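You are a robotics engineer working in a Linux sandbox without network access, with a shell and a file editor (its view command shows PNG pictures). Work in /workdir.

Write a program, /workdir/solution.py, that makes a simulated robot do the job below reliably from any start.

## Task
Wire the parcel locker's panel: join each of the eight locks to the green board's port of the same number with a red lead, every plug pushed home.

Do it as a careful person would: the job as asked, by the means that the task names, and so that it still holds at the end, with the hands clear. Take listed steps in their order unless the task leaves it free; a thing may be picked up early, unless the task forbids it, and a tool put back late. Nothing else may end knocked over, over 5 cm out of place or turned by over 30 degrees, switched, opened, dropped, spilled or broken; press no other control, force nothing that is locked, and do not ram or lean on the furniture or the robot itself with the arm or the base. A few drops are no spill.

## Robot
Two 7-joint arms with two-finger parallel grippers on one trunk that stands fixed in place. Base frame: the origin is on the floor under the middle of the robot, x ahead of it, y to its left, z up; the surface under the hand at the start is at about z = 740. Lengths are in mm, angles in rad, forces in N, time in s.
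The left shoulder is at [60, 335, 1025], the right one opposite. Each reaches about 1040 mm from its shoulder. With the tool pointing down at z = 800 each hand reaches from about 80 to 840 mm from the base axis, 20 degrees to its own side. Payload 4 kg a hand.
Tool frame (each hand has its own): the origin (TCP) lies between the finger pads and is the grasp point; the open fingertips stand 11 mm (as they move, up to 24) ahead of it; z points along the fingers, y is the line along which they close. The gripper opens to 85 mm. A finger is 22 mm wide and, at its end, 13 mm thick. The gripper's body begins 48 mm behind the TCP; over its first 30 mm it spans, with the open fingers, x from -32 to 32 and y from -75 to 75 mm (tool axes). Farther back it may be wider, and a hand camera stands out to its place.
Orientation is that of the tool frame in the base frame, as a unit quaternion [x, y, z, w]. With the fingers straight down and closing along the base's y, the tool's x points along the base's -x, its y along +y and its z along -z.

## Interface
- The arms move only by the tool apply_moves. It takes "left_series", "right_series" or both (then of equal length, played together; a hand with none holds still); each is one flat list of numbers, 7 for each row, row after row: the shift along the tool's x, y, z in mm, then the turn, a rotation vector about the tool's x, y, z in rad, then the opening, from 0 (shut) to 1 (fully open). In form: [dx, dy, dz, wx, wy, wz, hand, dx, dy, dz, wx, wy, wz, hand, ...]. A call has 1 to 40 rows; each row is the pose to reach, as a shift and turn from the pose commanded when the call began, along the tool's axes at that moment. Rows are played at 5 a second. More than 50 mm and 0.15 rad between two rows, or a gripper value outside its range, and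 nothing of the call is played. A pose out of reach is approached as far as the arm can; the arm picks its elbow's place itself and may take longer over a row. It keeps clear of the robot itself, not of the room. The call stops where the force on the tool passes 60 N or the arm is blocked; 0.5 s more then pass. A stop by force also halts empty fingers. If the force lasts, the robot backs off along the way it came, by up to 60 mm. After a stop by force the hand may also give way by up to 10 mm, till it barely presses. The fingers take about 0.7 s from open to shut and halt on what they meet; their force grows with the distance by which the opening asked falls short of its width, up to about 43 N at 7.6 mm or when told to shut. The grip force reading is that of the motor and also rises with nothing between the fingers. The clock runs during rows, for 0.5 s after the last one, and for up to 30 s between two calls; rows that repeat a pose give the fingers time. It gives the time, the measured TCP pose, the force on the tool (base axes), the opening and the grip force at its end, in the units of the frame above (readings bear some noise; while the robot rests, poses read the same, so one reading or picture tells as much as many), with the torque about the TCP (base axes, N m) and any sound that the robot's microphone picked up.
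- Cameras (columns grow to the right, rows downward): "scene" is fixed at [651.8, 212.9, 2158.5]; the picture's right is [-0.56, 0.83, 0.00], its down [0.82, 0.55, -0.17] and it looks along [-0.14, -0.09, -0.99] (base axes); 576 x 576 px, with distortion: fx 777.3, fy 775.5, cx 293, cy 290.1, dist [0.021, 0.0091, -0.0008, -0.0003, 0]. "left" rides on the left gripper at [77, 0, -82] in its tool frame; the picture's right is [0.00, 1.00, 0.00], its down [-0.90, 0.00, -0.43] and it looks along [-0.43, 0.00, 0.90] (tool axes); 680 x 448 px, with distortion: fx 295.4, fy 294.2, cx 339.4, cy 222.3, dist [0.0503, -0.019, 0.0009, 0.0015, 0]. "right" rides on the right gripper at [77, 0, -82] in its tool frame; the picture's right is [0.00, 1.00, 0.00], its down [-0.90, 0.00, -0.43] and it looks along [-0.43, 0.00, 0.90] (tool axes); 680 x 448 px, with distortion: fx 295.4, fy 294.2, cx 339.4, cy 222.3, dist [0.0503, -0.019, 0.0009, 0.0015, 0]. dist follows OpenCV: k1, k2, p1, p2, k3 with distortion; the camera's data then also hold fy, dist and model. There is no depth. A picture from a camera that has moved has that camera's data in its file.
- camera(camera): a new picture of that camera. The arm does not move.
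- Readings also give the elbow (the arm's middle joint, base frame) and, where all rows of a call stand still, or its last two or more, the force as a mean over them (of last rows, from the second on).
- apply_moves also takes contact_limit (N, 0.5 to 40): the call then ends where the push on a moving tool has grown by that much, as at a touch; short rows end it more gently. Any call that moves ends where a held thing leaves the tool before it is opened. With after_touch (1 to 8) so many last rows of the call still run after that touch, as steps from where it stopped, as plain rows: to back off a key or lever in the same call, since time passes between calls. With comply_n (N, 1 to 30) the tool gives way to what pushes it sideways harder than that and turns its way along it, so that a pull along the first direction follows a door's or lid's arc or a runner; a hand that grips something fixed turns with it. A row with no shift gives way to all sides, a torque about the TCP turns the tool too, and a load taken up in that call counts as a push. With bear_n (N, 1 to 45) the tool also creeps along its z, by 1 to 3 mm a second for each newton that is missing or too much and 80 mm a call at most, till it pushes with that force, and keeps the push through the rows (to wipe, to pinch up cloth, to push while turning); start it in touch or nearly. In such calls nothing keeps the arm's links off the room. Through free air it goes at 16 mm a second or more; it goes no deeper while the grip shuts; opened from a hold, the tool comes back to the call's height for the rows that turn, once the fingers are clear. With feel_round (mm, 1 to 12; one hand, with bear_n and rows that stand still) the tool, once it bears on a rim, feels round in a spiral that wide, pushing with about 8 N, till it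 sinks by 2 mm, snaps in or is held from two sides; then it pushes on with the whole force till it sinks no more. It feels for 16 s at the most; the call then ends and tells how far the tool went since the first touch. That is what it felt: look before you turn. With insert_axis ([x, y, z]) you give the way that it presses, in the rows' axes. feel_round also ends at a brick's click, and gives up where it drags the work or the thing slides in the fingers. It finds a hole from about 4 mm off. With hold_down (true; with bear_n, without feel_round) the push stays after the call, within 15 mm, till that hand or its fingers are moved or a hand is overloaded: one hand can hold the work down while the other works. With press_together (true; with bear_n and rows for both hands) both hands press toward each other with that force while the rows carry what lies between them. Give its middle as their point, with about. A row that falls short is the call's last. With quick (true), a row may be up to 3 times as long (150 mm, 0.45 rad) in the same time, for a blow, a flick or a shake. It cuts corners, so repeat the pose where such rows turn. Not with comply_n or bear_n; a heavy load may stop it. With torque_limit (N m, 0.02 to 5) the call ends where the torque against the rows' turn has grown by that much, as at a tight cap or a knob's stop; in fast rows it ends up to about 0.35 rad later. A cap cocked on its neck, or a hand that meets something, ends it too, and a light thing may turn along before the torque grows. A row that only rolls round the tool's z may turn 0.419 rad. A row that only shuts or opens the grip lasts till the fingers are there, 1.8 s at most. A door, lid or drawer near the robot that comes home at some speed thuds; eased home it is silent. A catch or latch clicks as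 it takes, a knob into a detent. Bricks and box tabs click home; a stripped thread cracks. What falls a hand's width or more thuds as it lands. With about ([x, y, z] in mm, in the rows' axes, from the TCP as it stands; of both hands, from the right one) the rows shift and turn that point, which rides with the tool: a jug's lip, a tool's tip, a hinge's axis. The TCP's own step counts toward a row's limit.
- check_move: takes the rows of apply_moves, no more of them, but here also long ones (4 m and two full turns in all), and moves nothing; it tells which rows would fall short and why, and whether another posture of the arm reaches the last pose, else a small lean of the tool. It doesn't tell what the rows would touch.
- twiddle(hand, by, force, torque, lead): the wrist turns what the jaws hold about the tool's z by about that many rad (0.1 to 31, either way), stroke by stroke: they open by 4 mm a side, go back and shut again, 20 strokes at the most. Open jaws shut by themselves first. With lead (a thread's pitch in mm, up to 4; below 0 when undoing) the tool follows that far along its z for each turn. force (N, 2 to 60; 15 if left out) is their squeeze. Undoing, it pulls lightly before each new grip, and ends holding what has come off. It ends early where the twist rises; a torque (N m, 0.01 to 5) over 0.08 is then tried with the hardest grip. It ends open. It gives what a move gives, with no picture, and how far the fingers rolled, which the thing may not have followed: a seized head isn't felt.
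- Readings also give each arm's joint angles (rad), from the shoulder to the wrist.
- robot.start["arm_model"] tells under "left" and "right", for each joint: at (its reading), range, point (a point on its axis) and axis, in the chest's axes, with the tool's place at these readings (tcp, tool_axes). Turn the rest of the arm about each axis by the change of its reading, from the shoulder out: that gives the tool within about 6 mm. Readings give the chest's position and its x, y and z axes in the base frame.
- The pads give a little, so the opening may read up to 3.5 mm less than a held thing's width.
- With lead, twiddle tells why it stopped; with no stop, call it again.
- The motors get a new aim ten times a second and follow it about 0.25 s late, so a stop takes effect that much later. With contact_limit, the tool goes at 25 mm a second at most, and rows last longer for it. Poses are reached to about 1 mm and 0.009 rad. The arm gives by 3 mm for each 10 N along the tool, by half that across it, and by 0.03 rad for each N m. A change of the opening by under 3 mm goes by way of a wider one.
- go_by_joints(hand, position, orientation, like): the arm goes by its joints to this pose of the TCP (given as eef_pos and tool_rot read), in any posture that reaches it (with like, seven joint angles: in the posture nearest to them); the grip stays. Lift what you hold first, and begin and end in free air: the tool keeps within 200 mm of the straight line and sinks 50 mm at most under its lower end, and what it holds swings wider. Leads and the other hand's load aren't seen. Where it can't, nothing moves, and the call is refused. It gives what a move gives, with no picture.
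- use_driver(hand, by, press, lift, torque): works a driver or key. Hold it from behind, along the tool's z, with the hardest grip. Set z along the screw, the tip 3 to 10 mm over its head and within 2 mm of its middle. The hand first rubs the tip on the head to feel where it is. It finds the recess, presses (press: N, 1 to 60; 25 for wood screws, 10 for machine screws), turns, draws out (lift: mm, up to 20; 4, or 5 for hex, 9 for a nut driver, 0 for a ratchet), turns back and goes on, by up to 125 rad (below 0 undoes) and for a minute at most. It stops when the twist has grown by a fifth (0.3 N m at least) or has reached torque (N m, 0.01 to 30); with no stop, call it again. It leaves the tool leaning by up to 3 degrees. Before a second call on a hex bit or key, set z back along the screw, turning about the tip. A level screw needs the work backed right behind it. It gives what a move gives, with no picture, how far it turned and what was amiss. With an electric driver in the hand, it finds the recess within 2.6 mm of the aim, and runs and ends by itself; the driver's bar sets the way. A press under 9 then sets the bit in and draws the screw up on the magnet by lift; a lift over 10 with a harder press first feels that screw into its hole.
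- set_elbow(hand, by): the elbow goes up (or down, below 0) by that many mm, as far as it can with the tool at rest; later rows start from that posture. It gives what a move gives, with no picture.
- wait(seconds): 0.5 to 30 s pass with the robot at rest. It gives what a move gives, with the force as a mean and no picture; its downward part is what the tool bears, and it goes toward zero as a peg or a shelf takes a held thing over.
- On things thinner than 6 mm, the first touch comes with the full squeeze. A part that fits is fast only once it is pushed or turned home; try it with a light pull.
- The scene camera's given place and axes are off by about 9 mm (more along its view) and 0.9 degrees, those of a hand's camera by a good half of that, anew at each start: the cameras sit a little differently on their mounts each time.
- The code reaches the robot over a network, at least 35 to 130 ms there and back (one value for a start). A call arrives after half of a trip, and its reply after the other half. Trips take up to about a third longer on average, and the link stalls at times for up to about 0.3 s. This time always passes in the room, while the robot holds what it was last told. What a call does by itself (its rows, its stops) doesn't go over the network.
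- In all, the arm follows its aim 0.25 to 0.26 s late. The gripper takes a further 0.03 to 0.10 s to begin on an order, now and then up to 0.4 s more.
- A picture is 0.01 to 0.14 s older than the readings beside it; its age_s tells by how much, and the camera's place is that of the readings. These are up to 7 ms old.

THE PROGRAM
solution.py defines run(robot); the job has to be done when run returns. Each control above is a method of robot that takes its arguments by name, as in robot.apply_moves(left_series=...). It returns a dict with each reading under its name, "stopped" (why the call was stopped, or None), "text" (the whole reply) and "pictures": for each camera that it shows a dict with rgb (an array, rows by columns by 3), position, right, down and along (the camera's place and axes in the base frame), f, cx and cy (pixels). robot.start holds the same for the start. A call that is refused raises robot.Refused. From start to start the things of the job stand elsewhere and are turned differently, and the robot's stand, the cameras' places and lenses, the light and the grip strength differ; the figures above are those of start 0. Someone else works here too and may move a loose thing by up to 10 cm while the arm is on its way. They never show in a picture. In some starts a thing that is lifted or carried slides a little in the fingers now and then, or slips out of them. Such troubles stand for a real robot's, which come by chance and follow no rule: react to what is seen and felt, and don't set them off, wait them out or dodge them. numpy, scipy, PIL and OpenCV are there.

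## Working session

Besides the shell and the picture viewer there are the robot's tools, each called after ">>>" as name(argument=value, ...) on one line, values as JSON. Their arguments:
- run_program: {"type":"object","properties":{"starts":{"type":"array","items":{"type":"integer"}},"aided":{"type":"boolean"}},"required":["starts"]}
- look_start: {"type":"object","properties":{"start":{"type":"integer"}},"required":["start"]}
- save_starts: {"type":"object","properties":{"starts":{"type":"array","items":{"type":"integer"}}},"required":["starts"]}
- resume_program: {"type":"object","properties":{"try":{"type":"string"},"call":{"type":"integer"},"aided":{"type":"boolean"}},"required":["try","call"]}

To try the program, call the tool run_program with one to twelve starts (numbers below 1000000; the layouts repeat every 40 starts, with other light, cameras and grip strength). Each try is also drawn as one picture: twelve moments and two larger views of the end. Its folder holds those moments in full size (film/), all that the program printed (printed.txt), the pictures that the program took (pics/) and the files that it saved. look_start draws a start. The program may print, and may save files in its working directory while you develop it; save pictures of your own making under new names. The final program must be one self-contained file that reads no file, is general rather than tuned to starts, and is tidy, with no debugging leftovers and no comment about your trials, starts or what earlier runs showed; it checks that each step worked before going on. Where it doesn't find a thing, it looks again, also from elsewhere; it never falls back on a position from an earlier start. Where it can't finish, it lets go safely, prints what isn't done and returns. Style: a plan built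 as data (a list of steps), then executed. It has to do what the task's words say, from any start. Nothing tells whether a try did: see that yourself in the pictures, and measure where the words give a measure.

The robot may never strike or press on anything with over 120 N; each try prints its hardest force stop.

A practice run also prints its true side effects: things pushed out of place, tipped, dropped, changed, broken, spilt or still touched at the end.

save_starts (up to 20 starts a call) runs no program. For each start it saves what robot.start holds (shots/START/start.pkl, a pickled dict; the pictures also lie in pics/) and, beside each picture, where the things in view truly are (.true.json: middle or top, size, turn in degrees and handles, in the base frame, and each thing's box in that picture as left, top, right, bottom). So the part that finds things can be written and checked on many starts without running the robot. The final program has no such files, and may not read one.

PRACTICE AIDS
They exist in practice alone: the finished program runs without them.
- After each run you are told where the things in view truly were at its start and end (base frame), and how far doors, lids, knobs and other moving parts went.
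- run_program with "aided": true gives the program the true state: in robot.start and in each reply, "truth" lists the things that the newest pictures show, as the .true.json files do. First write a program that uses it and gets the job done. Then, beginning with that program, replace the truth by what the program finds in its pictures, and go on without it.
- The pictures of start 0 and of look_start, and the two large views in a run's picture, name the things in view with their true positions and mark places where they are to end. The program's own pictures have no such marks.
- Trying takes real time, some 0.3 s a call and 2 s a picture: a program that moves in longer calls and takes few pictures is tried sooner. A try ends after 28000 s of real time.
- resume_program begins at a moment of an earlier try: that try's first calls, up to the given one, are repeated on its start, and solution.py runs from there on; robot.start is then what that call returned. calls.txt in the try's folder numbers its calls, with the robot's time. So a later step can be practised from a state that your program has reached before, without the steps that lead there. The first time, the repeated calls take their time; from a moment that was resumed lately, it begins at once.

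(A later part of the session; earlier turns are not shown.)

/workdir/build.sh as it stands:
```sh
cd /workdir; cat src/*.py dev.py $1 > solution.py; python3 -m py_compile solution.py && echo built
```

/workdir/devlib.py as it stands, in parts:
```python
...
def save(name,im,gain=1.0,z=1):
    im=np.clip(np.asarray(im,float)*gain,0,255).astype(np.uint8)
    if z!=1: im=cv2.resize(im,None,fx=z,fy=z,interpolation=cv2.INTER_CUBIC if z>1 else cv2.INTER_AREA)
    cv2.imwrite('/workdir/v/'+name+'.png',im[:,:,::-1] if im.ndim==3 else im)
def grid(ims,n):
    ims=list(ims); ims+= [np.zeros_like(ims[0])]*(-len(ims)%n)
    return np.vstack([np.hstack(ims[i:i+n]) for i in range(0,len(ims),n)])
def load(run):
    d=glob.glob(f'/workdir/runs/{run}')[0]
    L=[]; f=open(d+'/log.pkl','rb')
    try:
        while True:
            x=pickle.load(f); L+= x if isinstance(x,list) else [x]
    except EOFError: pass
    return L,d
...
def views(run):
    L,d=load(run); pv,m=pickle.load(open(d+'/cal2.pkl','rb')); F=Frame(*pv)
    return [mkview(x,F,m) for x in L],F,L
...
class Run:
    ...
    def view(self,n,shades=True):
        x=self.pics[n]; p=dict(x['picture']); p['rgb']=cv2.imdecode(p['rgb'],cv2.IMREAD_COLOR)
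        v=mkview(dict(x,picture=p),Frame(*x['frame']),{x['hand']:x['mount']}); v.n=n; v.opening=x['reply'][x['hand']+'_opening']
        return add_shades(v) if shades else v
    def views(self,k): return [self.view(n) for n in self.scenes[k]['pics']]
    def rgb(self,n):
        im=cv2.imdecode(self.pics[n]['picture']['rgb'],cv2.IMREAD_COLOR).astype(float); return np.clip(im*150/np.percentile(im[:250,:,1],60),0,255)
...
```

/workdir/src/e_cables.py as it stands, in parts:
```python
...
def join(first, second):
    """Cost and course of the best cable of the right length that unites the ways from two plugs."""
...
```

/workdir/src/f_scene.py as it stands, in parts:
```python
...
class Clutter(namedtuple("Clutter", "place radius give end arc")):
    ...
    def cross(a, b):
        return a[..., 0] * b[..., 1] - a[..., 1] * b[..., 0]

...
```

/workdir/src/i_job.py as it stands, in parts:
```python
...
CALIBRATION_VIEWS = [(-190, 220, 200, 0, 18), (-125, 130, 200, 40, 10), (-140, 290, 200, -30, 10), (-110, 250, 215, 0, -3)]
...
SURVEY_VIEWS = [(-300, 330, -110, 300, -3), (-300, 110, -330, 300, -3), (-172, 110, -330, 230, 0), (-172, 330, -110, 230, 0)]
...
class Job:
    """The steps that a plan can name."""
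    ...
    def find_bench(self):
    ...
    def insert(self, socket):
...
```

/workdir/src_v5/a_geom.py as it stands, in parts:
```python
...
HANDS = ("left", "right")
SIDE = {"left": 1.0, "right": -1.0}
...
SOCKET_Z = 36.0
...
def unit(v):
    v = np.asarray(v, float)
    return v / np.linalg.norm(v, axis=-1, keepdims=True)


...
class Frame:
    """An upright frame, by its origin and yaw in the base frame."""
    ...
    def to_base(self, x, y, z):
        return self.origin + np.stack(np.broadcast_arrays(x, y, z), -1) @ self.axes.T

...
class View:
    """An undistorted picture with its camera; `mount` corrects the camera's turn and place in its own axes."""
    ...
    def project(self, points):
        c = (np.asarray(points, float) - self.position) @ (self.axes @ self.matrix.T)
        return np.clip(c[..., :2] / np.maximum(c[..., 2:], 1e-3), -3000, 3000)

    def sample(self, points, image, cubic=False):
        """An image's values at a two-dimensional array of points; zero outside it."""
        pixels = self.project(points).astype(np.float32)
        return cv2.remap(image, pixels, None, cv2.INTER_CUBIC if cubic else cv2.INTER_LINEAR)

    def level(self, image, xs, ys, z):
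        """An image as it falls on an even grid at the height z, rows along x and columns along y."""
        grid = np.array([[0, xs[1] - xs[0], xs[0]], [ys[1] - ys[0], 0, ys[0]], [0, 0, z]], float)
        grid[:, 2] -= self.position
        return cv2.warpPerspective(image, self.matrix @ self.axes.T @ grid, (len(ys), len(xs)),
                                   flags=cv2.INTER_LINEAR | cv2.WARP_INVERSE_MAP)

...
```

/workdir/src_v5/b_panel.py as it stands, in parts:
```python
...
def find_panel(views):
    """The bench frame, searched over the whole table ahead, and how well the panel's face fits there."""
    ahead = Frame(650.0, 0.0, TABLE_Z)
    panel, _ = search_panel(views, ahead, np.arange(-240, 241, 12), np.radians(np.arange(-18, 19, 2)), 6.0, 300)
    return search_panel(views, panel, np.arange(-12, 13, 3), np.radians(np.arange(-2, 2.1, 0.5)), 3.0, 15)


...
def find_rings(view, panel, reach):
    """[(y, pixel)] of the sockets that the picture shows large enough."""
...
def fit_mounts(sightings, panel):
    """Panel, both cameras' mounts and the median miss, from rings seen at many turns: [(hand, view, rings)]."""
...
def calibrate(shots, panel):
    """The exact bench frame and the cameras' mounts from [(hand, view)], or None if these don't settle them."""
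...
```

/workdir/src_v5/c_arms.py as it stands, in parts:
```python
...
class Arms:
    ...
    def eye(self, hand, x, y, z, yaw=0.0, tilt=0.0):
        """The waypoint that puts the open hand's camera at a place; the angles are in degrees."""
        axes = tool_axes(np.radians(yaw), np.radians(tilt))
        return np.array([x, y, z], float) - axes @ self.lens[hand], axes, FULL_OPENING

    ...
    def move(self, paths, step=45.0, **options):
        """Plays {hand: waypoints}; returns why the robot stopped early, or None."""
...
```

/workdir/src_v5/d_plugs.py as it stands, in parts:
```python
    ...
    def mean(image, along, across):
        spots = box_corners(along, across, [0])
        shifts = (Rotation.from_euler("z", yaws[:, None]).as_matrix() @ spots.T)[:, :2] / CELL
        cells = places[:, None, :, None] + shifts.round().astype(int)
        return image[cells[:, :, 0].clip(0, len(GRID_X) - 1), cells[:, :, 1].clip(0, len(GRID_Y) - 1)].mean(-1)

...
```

View /workdir/v/a.png

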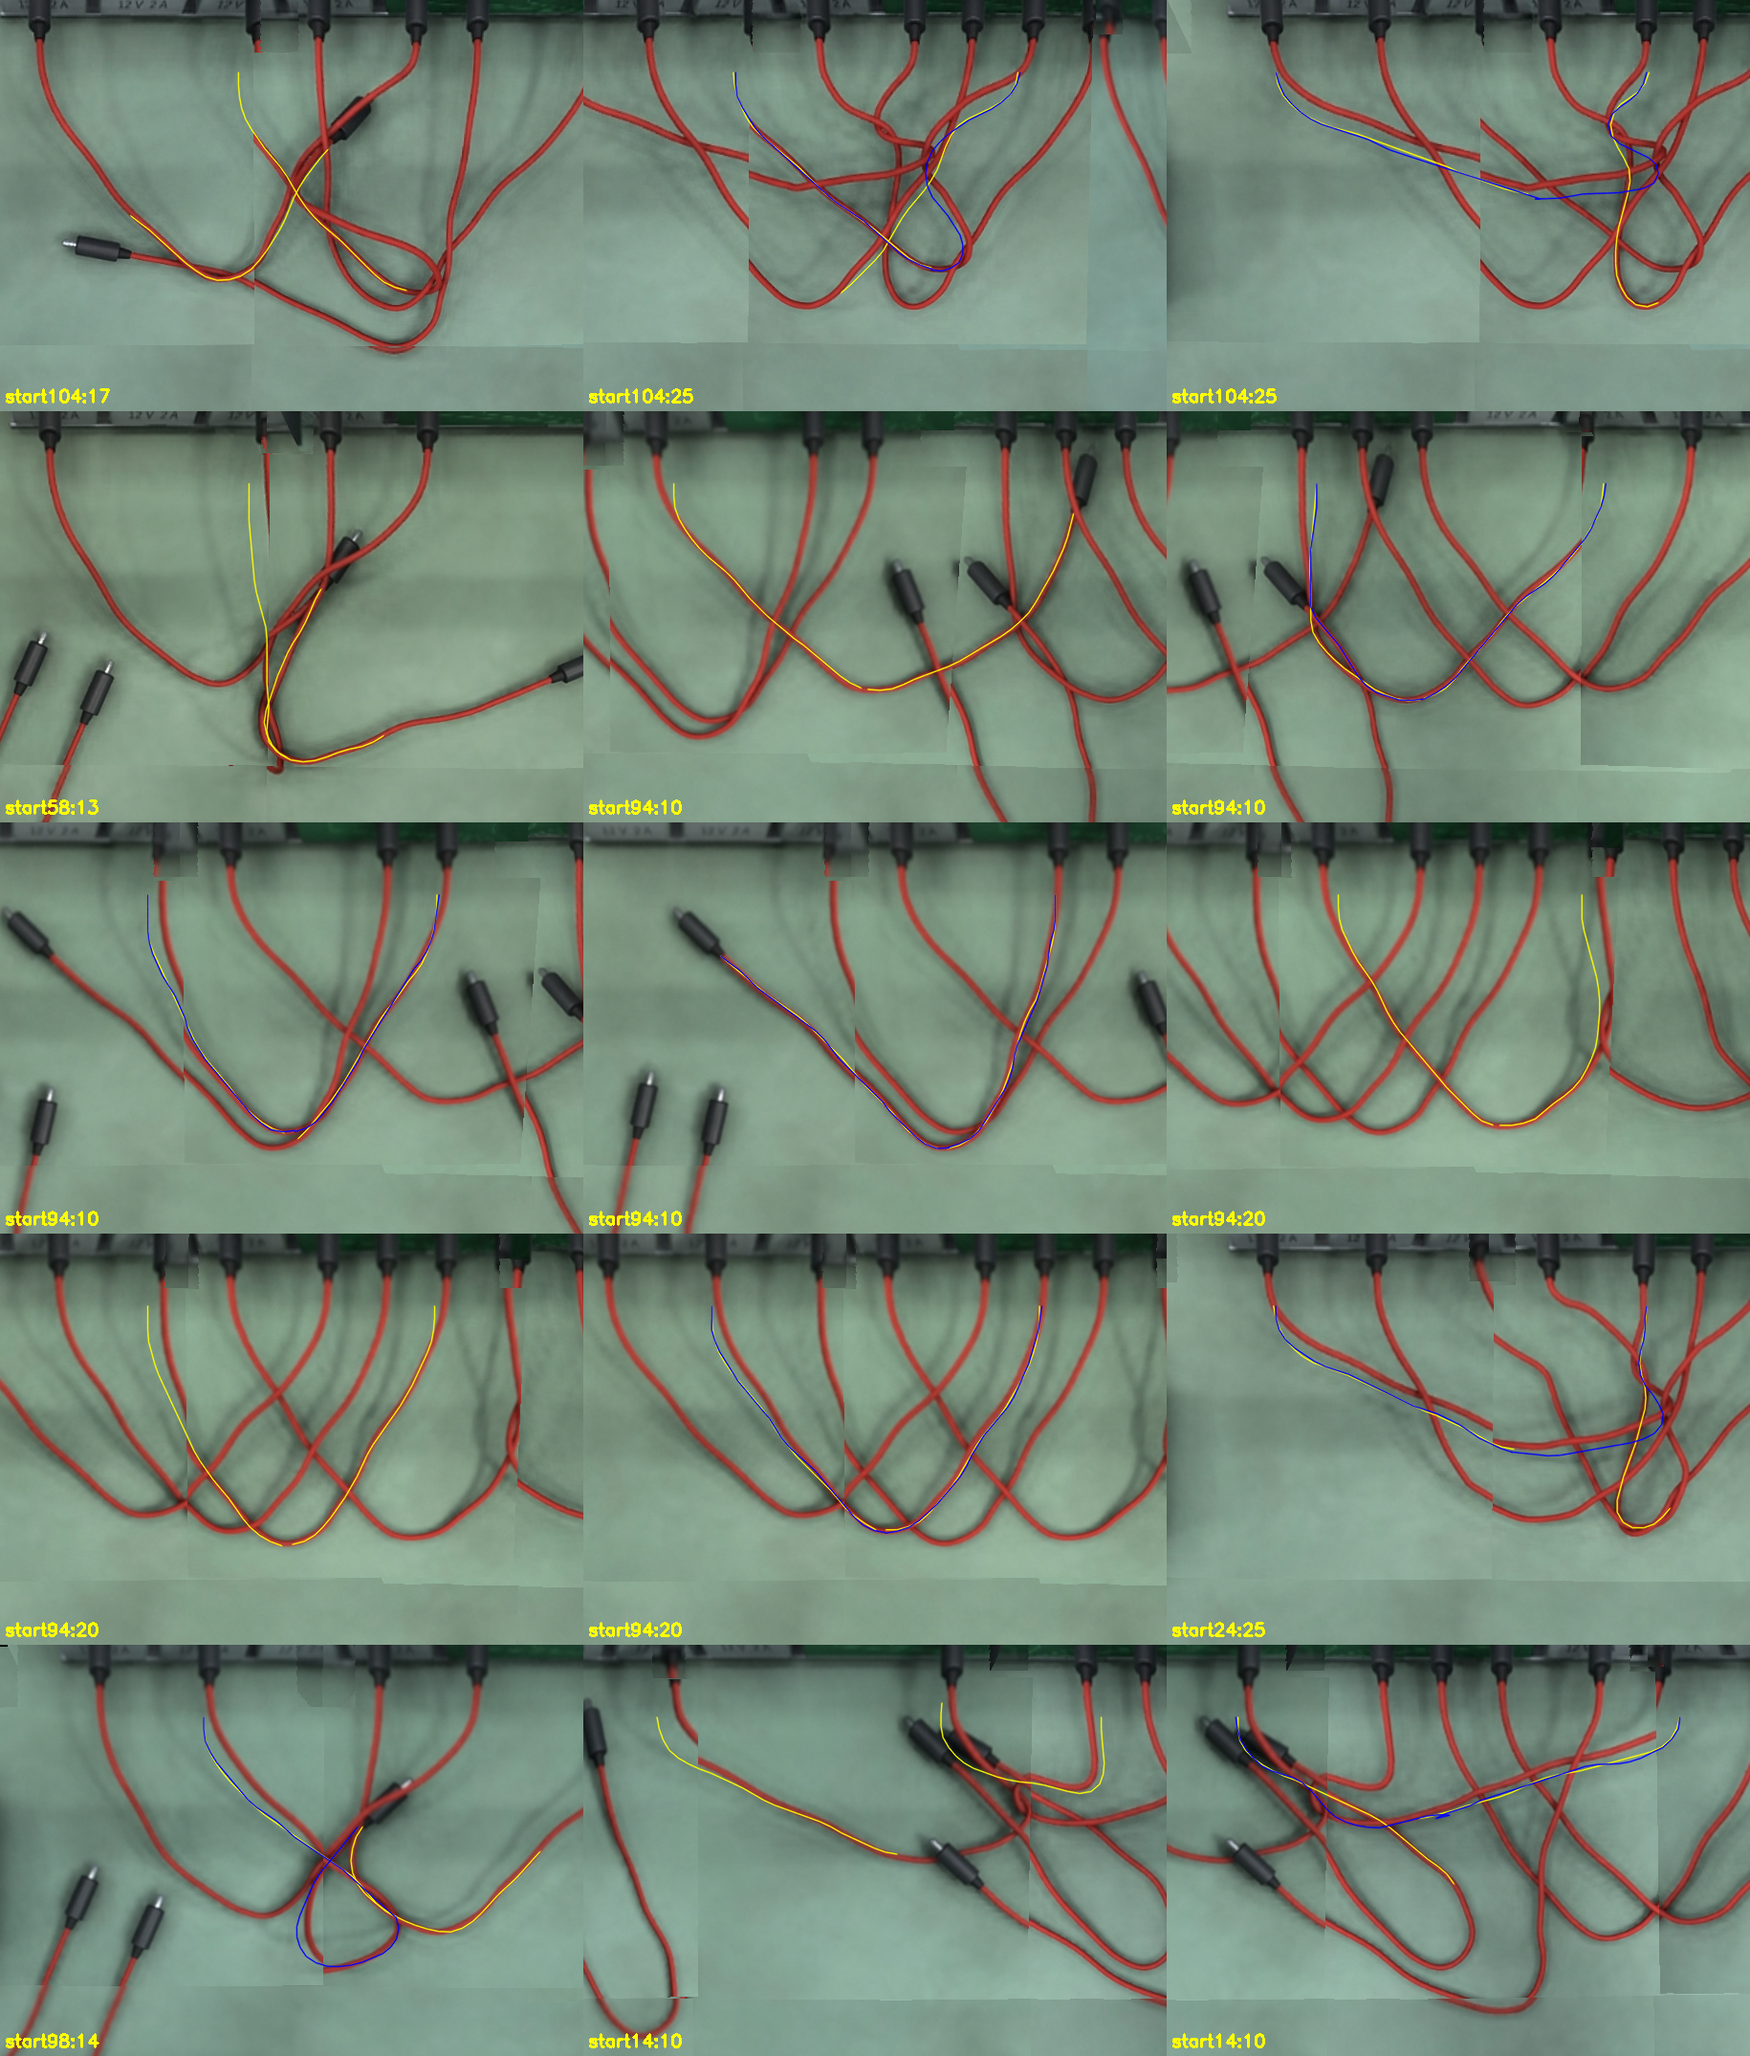

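```bash
cd /workdir && cat > t43.py <<'E'
from devlib import *
for a in sys.argv[1:]:
    run,k=a.split(':'); R=Run(run); k=int(k); s=R.scenes[k]; V=R.views(k); row=[]
    C=[l[1] if l[1] is not None else s['courses'][l[0][0]][:24] for l in s['leads']]
    for v in V[:8]:
        pk=[];off=[]
        for c in C:
            t=unit(np.gradient(c,axis=0)); n=unit(np.cross(t,c-v.position)); o=np.arange(-4,4.1,0.25)
            sh=v.sample(c[:,None]+o[:,None]*n[:,None],v.shades); ok=sh[...,2].min(1)>0.99
            r=sh[ok][...,0]; 
            if len(r): pk+=list(r.max(1)); off+=list((r*o).sum(1)/(r.sum(1)+1e-6))
        row.append('%s %.2f/%.2f %.1f'%(v.hand[0],np.median(pk),np.percentile(pk,20),np.median(np.abs(off))))
    print(a,' | '.join(row),'cost',np.median([l[2] for l in s['leads']]).round())
E
python3 t43.py 015_start94:0 015_start94:10 015_start94:20 015_start102:0 015_start102:11 015_start84:10 014_start28:4 013_start21:0; python3 - <<'E'
import sys; sys.path.insert(0,'/workdir')
from devlib import *
R=Run('015_start94'); P=R.scenes[10]['pics']
save('a',grid([cv2.imdecode(R.pics[n]['picture']['rgb'],cv2.IMREAD_COLOR) for n in (P[2],P[3],P[4],P[5])],2),z=1.3)
E
```

```text
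015_start94:0 l 0.84/0.70 0.6 | r 0.99/0.90 0.7 | l 0.88/0.76 0.6 | r 0.95/0.85 0.5 | l 1.00/0.99 0.6 | r 1.00/0.99 0.7 | l 0.99/0.96 1.0 | r 1.00/1.00 0.7 cost 23.0
015_start94:10 l 0.83/0.75 0.9 | r 0.95/0.84 0.7 | l 0.84/0.75 0.9 | r 0.96/0.86 0.5 | l 1.00/1.00 0.8 | r 1.00/1.00 0.4 | l 1.00/1.00 0.6 | r 1.00/1.00 0.6 cost 33.0
015_start94:20 l 0.78/0.72 0.8 | r 0.98/0.89 0.7 | l 0.83/0.76 0.9 | r 0.96/0.86 0.5 | l 1.00/1.00 0.6 | r 1.00/1.00 0.5 | l 1.00/1.00 1.1 | r 1.00/1.00 0.5 cost 31.0
015_start102:0 l 0.81/0.73 0.4 | r 1.00/0.97 0.4 | l 0.85/0.75 0.3 | r 0.98/0.89 0.4 | l 1.00/0.91 0.4 | r 1.00/0.92 0.4 | l 1.00/0.86 0.3 | r 1.00/1.00 0.3 cost 12.0
015_start102:11 l 0.85/0.74 0.5 | r 0.99/0.93 0.5 | l 0.84/0.72 0.5 | r 1.00/0.99 0.4 | l 1.00/1.00 0.6 | r 1.00/0.99 0.5 | l 1.00/1.00 0.5 | r 1.00/1.00 0.4 cost 16.0
015_start84:10 l 0.98/0.90 0.3 | r 0.93/0.84 0.3 | l 0.98/0.88 0.4 | r 0.99/0.89 0.4 | l 1.00/1.00 0.3 | r 1.00/1.00 0.4 | l 1.00/1.00 0.5 | r 1.00/1.00 0.4 cost 13.0
014_start28:4 l 0.97/0.91 0.4 | r 0.98/0.90 0.7 | l 0.95/0.86 0.6 | r 0.99/0.93 0.4 | l 1.00/1.00 0.5 | r 1.00/1.00 0.5 | l 1.00/1.00 1.4 | r 1.00/1.00 0.6 cost 19.0
013_start21:0 l 0.86/0.80 0.4 | r 0.99/0.89 0.4 | l 0.94/0.84 0.4 | r 0.99/0.92 0.4 | l 1.00/1.00 0.5 | r 1.00/0.95 0.4 | l 1.00/1.00 0.4 | r 1.00/1.00 0.6 cost 13.0
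```

```bash
cd /workdir && cat > t44.py <<'E'
from devlib import *
def shifts(V,C):
    out=[]
    for v in V[:8]:
        A=[];b=[]
        for c in C:
            p=v.project(c); t=unit(np.gradient(p,axis=0)); n=np.c_[-t[:,1],t[:,0]]; o=np.arange(-5,5.1,0.25)
            sh=cv2.remap(v.shades,(p[:,None]+o[:,None]*n[:,None]).astype(np.float32),None,cv2.INTER_LINEAR)
            r=sh[...,0]; ok=(sh[...,2].min(1)>0.99)&(r[:,[0,-1]].max(1)<0.15)&(r.max(1)>0.5)
            A+=list(n[ok]); b+=list((r[ok]*o).sum(1)/r[ok].sum(1))
        out.append(np.linalg.lstsq(np.array(A),np.array(b),rcond=None)[0] if len(b)>15 else [np.nan]*2)
    return np.array(out)
for a in sys.argv[1:]:
    run,ks=a.split(':'); R=Run(run)
    for k in map(int,ks.split(',')):
        s=R.scenes[k]; C=[l[1] if l[1] is not None else s['courses'][l[0][0]][:24] for l in s['leads']]
        print(run,k,' | '.join('%5.1f %5.1f'%tuple(x) for x in shifts(R.views(k),C)))
    print('  age',[R.pics[n]['picture'].get('age_s') for n in s['pics']]); print('  mounts',[ (R.pics[n]['mount']*[1000,1000,1000,1,1,1]).round(1) for n in s['pics'][:2]])
E
python3 t44.py 015_start94:0,1,5,10,15,20,25 015_start102:0,5,11,15 014_start28:0,4,8 015_start84:0,10
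```

```text
015_start94 0   0.4  -0.1 |  -0.6   0.5 |   0.4  -0.9 |  -0.1  -0.1 |   0.1  -0.6 |   0.6  -0.9 |  -0.6   1.7 |   0.1   0.2
015_start94 1   0.7  -0.8 |  -0.2   0.6 |  -1.1  -0.4 |  -0.1   0.3 |   0.1  -0.9 |   0.2  -0.6 |  -0.9  -0.1 |   0.7   0.6
015_start94 5   0.4  -0.4 |  -0.4   0.7 |   0.2  -1.1 |  -0.1   0.3 |   0.2   0.7 |   0.3  -1.0 |  -0.5   1.2 |   0.2  -0.1
015_start94 10   0.9  -0.6 |  -0.2   1.0 |  -0.7  -1.3 |  -0.1   0.1 |   0.2  -0.5 |   0.4  -0.4 |   0.3   1.2 |   0.7   0.2
015_start94 15   0.3  -0.4 |  -0.5   0.8 |   0.4  -1.1 |  -0.2   0.2 |  -0.1  -0.1 |   0.2  -0.0 |  -0.1   1.0 |   0.3   0.3
015_start94 20   0.8  -0.3 |  -0.6   0.9 |   0.6  -1.3 |  -0.1   0.4 |   0.0  -0.1 |   0.3  -0.1 |  -1.1   0.7 |   0.1   0.0
015_start94 25   0.8  -0.6 |  -0.6   1.2 |   0.4  -1.1 |  -0.1   0.4 |   0.1  -0.3 |   0.5   0.2 |  -0.4   1.4 |   0.6  -0.7
  age [0.113, 0.117, 0.11, 0.125, 0.105, 0.106, 0.133, 0.128]
  mounts [array([15.5,  3.6,  0.6, -2.3,  7. ,  0.4]), array([ 1.2, -9.4,  4.8, -3.2, -5.7, -1.6])]
015_start102 0   0.1   0.2 |   0.2  -0.1 |   0.1   0.1 |   0.1   0.0 |  -0.5   0.2 |   0.3   0.4 |  -0.1  -0.3 |   0.0   0.1
015_start102 5   0.1  -0.0 |   0.1   0.2 |  -0.1  -0.0 |   0.1   0.1 |  -0.2   0.5 |   0.5  -0.5 |  -0.1  -0.2 |   0.2  -0.4
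015_start102 11  -0.0   0.5 |   0.2  -0.1 |  -0.2  -0.7 |  -0.1   0.3 |  -0.1   1.0 |  -0.2   0.3 |  -0.2   0.1 |   0.2   0.2
015_start102 15   0.2   0.0 |  -0.2   0.1 |  -0.0  -0.1 |  -0.3   0.3 |   0.3   0.1 |   0.3   0.1 |   0.3  -0.0 |   0.1  -0.2
  age [0.114, 0.093, 0.102, 0.104, 0.089, 0.091, 0.099, 0.102]
  mounts [array([-2.9,  1.9,  3.3,  5.5,  2.2, -4.6]), array([-10.2,  -1.4,  -8.4,   5.8,   4.2,   6. ])]
014_start28 0   0.0   0.3 |  -0.0  -0.1 |  -0.0   0.3 |  -0.1  -0.3 |   0.2  -0.3 |   0.2   0.2 |  -0.0   0.2 |   0.0  -0.2
014_start28 4   0.1   0.2 |   0.5   0.3 |  -0.8  -0.0 |   0.1  -0.1 |   0.5  -0.3 |  -0.6   0.5 |   nan   nan |  -0.2   0.6
014_start28 8  -0.1   0.3 |   0.2  -0.6 |   0.1   0.5 |   0.2  -0.5 |   0.3  -0.9 |  -0.4   0.1 |   0.2  -0.6 |  -0.0   0.2
  age [0.114, 0.126, 0.137, 0.128, 0.123, 0.101, 0.109, 0.101]
  mounts [array([-12.3,   7.8,  -9.8,   1. ,  -5.3,  -1.8]), array([-9.1, -1.3,  0. , -2.2,  6.1,  2.7])]
015_start84 0  -0.0   0.1 |  -0.1   0.0 |  -0.2  -0.3 |  -0.1   0.1 |  -0.3   0.7 |   0.3  -0.3 |   0.1  -0.1 |   0.2   0.0
015_start84 10  -0.0   0.3 |   0.0   0.2 |   0.1  -0.1 |   0.0  -0.1 |   0.1  -0.1 |   0.0   0.2 |  -0.3   0.4 |   0.1  -0.2
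  age [0.028, 0.031, 0.033, 0.029, 0.035, 0.041, 0.027, 0.023]
  mounts [array([ 1.4, -4.3, -8.6,  1.4, -0.5, 15.5]), array([-6.7, -6.3, -3.3, -3.8,  2.4, -5.8])]
```

```bash
cd /workdir && cat > t45.py <<'E'
from devlib import *
for run in sys.argv[1:]:
    R=Run(run); rows={}
    for s in R.scenes[:12]:
        for j,n in enumerate(s['pics'][:8]):
            x=R.pics[n]; h=x['hand']; r=x['reply']; p=x['picture']
            a=Rotation.from_quat(r[h+'_tool_rot']).as_matrix()
            cam=np.array([p['right'],p['down'],p['along']],float).T
            rows.setdefault(h,[]).append(np.r_[(np.array(p['position'])-r[h+'_eef_pos'])@a,1000*Rotation.from_matrix(a.T@cam).as_rotvec()])
    for h,v in rows.items():
        v=np.array(v); v=(v-np.median(v,0)).reshape(-1,4,6); print(run,h,'rms by view',np.sqrt((v**2).mean(0))[:,:3].max(1).round(2),np.sqrt((v**2).mean(0))[:,3:].max(1).round(2))
print(p.keys(), p['right'], p['position'], r[h+'_tool_rot'])
E
python3 t45.py 015_start94 015_start84 015_start102
```

```text
015_start94 left rms by view [0.23 0.28 0.2  0.3 ] [1.26 1.29 0.92 1.34]
015_start94 right rms by view [0.33 0.4  0.39 0.43] [2.06 2.27 0.99 2.4 ]
015_start84 left rms by view [0.23 0.18 0.16 0.25] [1.22 1.8  0.82 0.89]
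015_start84 right rms by view [0.38 0.41 0.4  0.28] [2.27 2.69 2.   0.96]
015_start102 left rms by view [0.24 0.27 0.22 0.18] [0.84 0.91 1.03 1.16]
015_start102 right rms by view [0.26 0.64 0.4  0.28] [2.43 1.92 1.38 1.12]
dict_keys(['position', 'right', 'down', 'along', 'f', 'cx', 'cy', 'fy', 'dist', 'model', 'age_s', 'rgb']) [0.   1.   0.01] [ 558.3 -230.9  968.2] [0.002, 1.0, 0.004, 0.003]
```

```bash
cd /workdir && cat > x_settle.py <<'E'

def run(robot):
    job=Job(robot); job.find_bench(); arms=job.arms; out=[]
    for extra in (0,3):
      for x, left, right, z, tilt in SURVEY_VIEWS:
        paths = {hand: [arms.eye(hand, x, y, z, 0, tilt)]+extra*[(None,None,None)] for hand, y in zip(HANDS, (left, right))}
        arms.move(paths); t0=arms.reply['time']; seq=[]
        for k in range(7):
            r=robot.camera(camera='left'); seq.append((r.get('time'),r['pictures']['left']))
            if k>=4: robot.wait(seconds=0.5)
        out.append((extra,t0,seq))
    pickle.dump(out,open('settle.pkl','wb'))
E
sh build.sh x_settle.py
```

```text
built
```

>>> run_program(starts=[94])

```text
start 94: the program ran to its end; ended at 85 s after 102 calls; force stops 0; side effects: none; picture: runs/017_start94/film.png
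truly, at the start (base frame, mm): lock lead middle [341.0, 384.0, 743.0]; barrel plug middle [458.0, 381.0, 746.0], turned -103.0 degrees; barrel plug middle [447.0, 336.0, 746.0], turned -103.0 degrees; lock lead middle [469.0, 297.0, 743.0]; barrel plug middle [574.0, 353.0, 746.0], turned -78.0 degrees; barrel plug middle [583.0, 307.0, 746.0], turned -78.0 degrees; lock lead middle [461.0, 156.0, 743.0]; barrel plug middle [575.0, 188.0, 746.0], turned -86.0 degrees; barrel plug middle [578.0, 141.0, 746.0], turned -86.0 degrees; lock lead middle [468.0, 74.0, 745.0]; barrel plug middle [584.0, 82.0, 746.0], turned -87.0 degrees; barrel plug middle [578.0, 40.0, 746.0], turned -107.0 degrees; lock lead middle [400.0, 98.0, 745.0]; barrel plug middle [506.0, 72.0, 749.0], turned -120.0 degrees; barrel plug middle [509.0, 48.0, 747.0], turned -100.0 degrees; lock lead middle [460.0, 35.0, 745.0]
truly, at the end (base frame, mm): lock lead middle [341.0, 384.0, 743.0]; barrel plug middle [458.0, 381.0, 746.0], turned -103.0 degrees; barrel plug middle [447.0, 336.0, 746.0], turned -103.0 degrees; lock lead middle [469.0, 297.0, 743.0]; barrel plug middle [574.0, 353.0, 746.0], turned -78.0 degrees; barrel plug middle [583.0, 307.0, 746.0], turned -78.0 degrees; lock lead middle [461.0, 156.0, 743.0]; barrel plug middle [575.0, 188.0, 746.0], turned -86.0 degrees; barrel plug middle [578.0, 141.0, 746.0], turned -86.0 degrees; lock lead middle [468.0, 74.0, 745.0]; barrel plug middle [584.0, 82.0, 746.0], turned -87.0 degrees; barrel plug middle [578.0, 40.0, 746.0], turned -107.0 degrees; lock lead middle [400.0, 98.0, 745.0]; barrel plug middle [506.0, 72.0, 749.0], turned -120.0 degrees; barrel plug middle [509.0, 48.0, 747.0], turned -100.0 degrees; lock lead middle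 [460.0, 35.0, 745.0]
```

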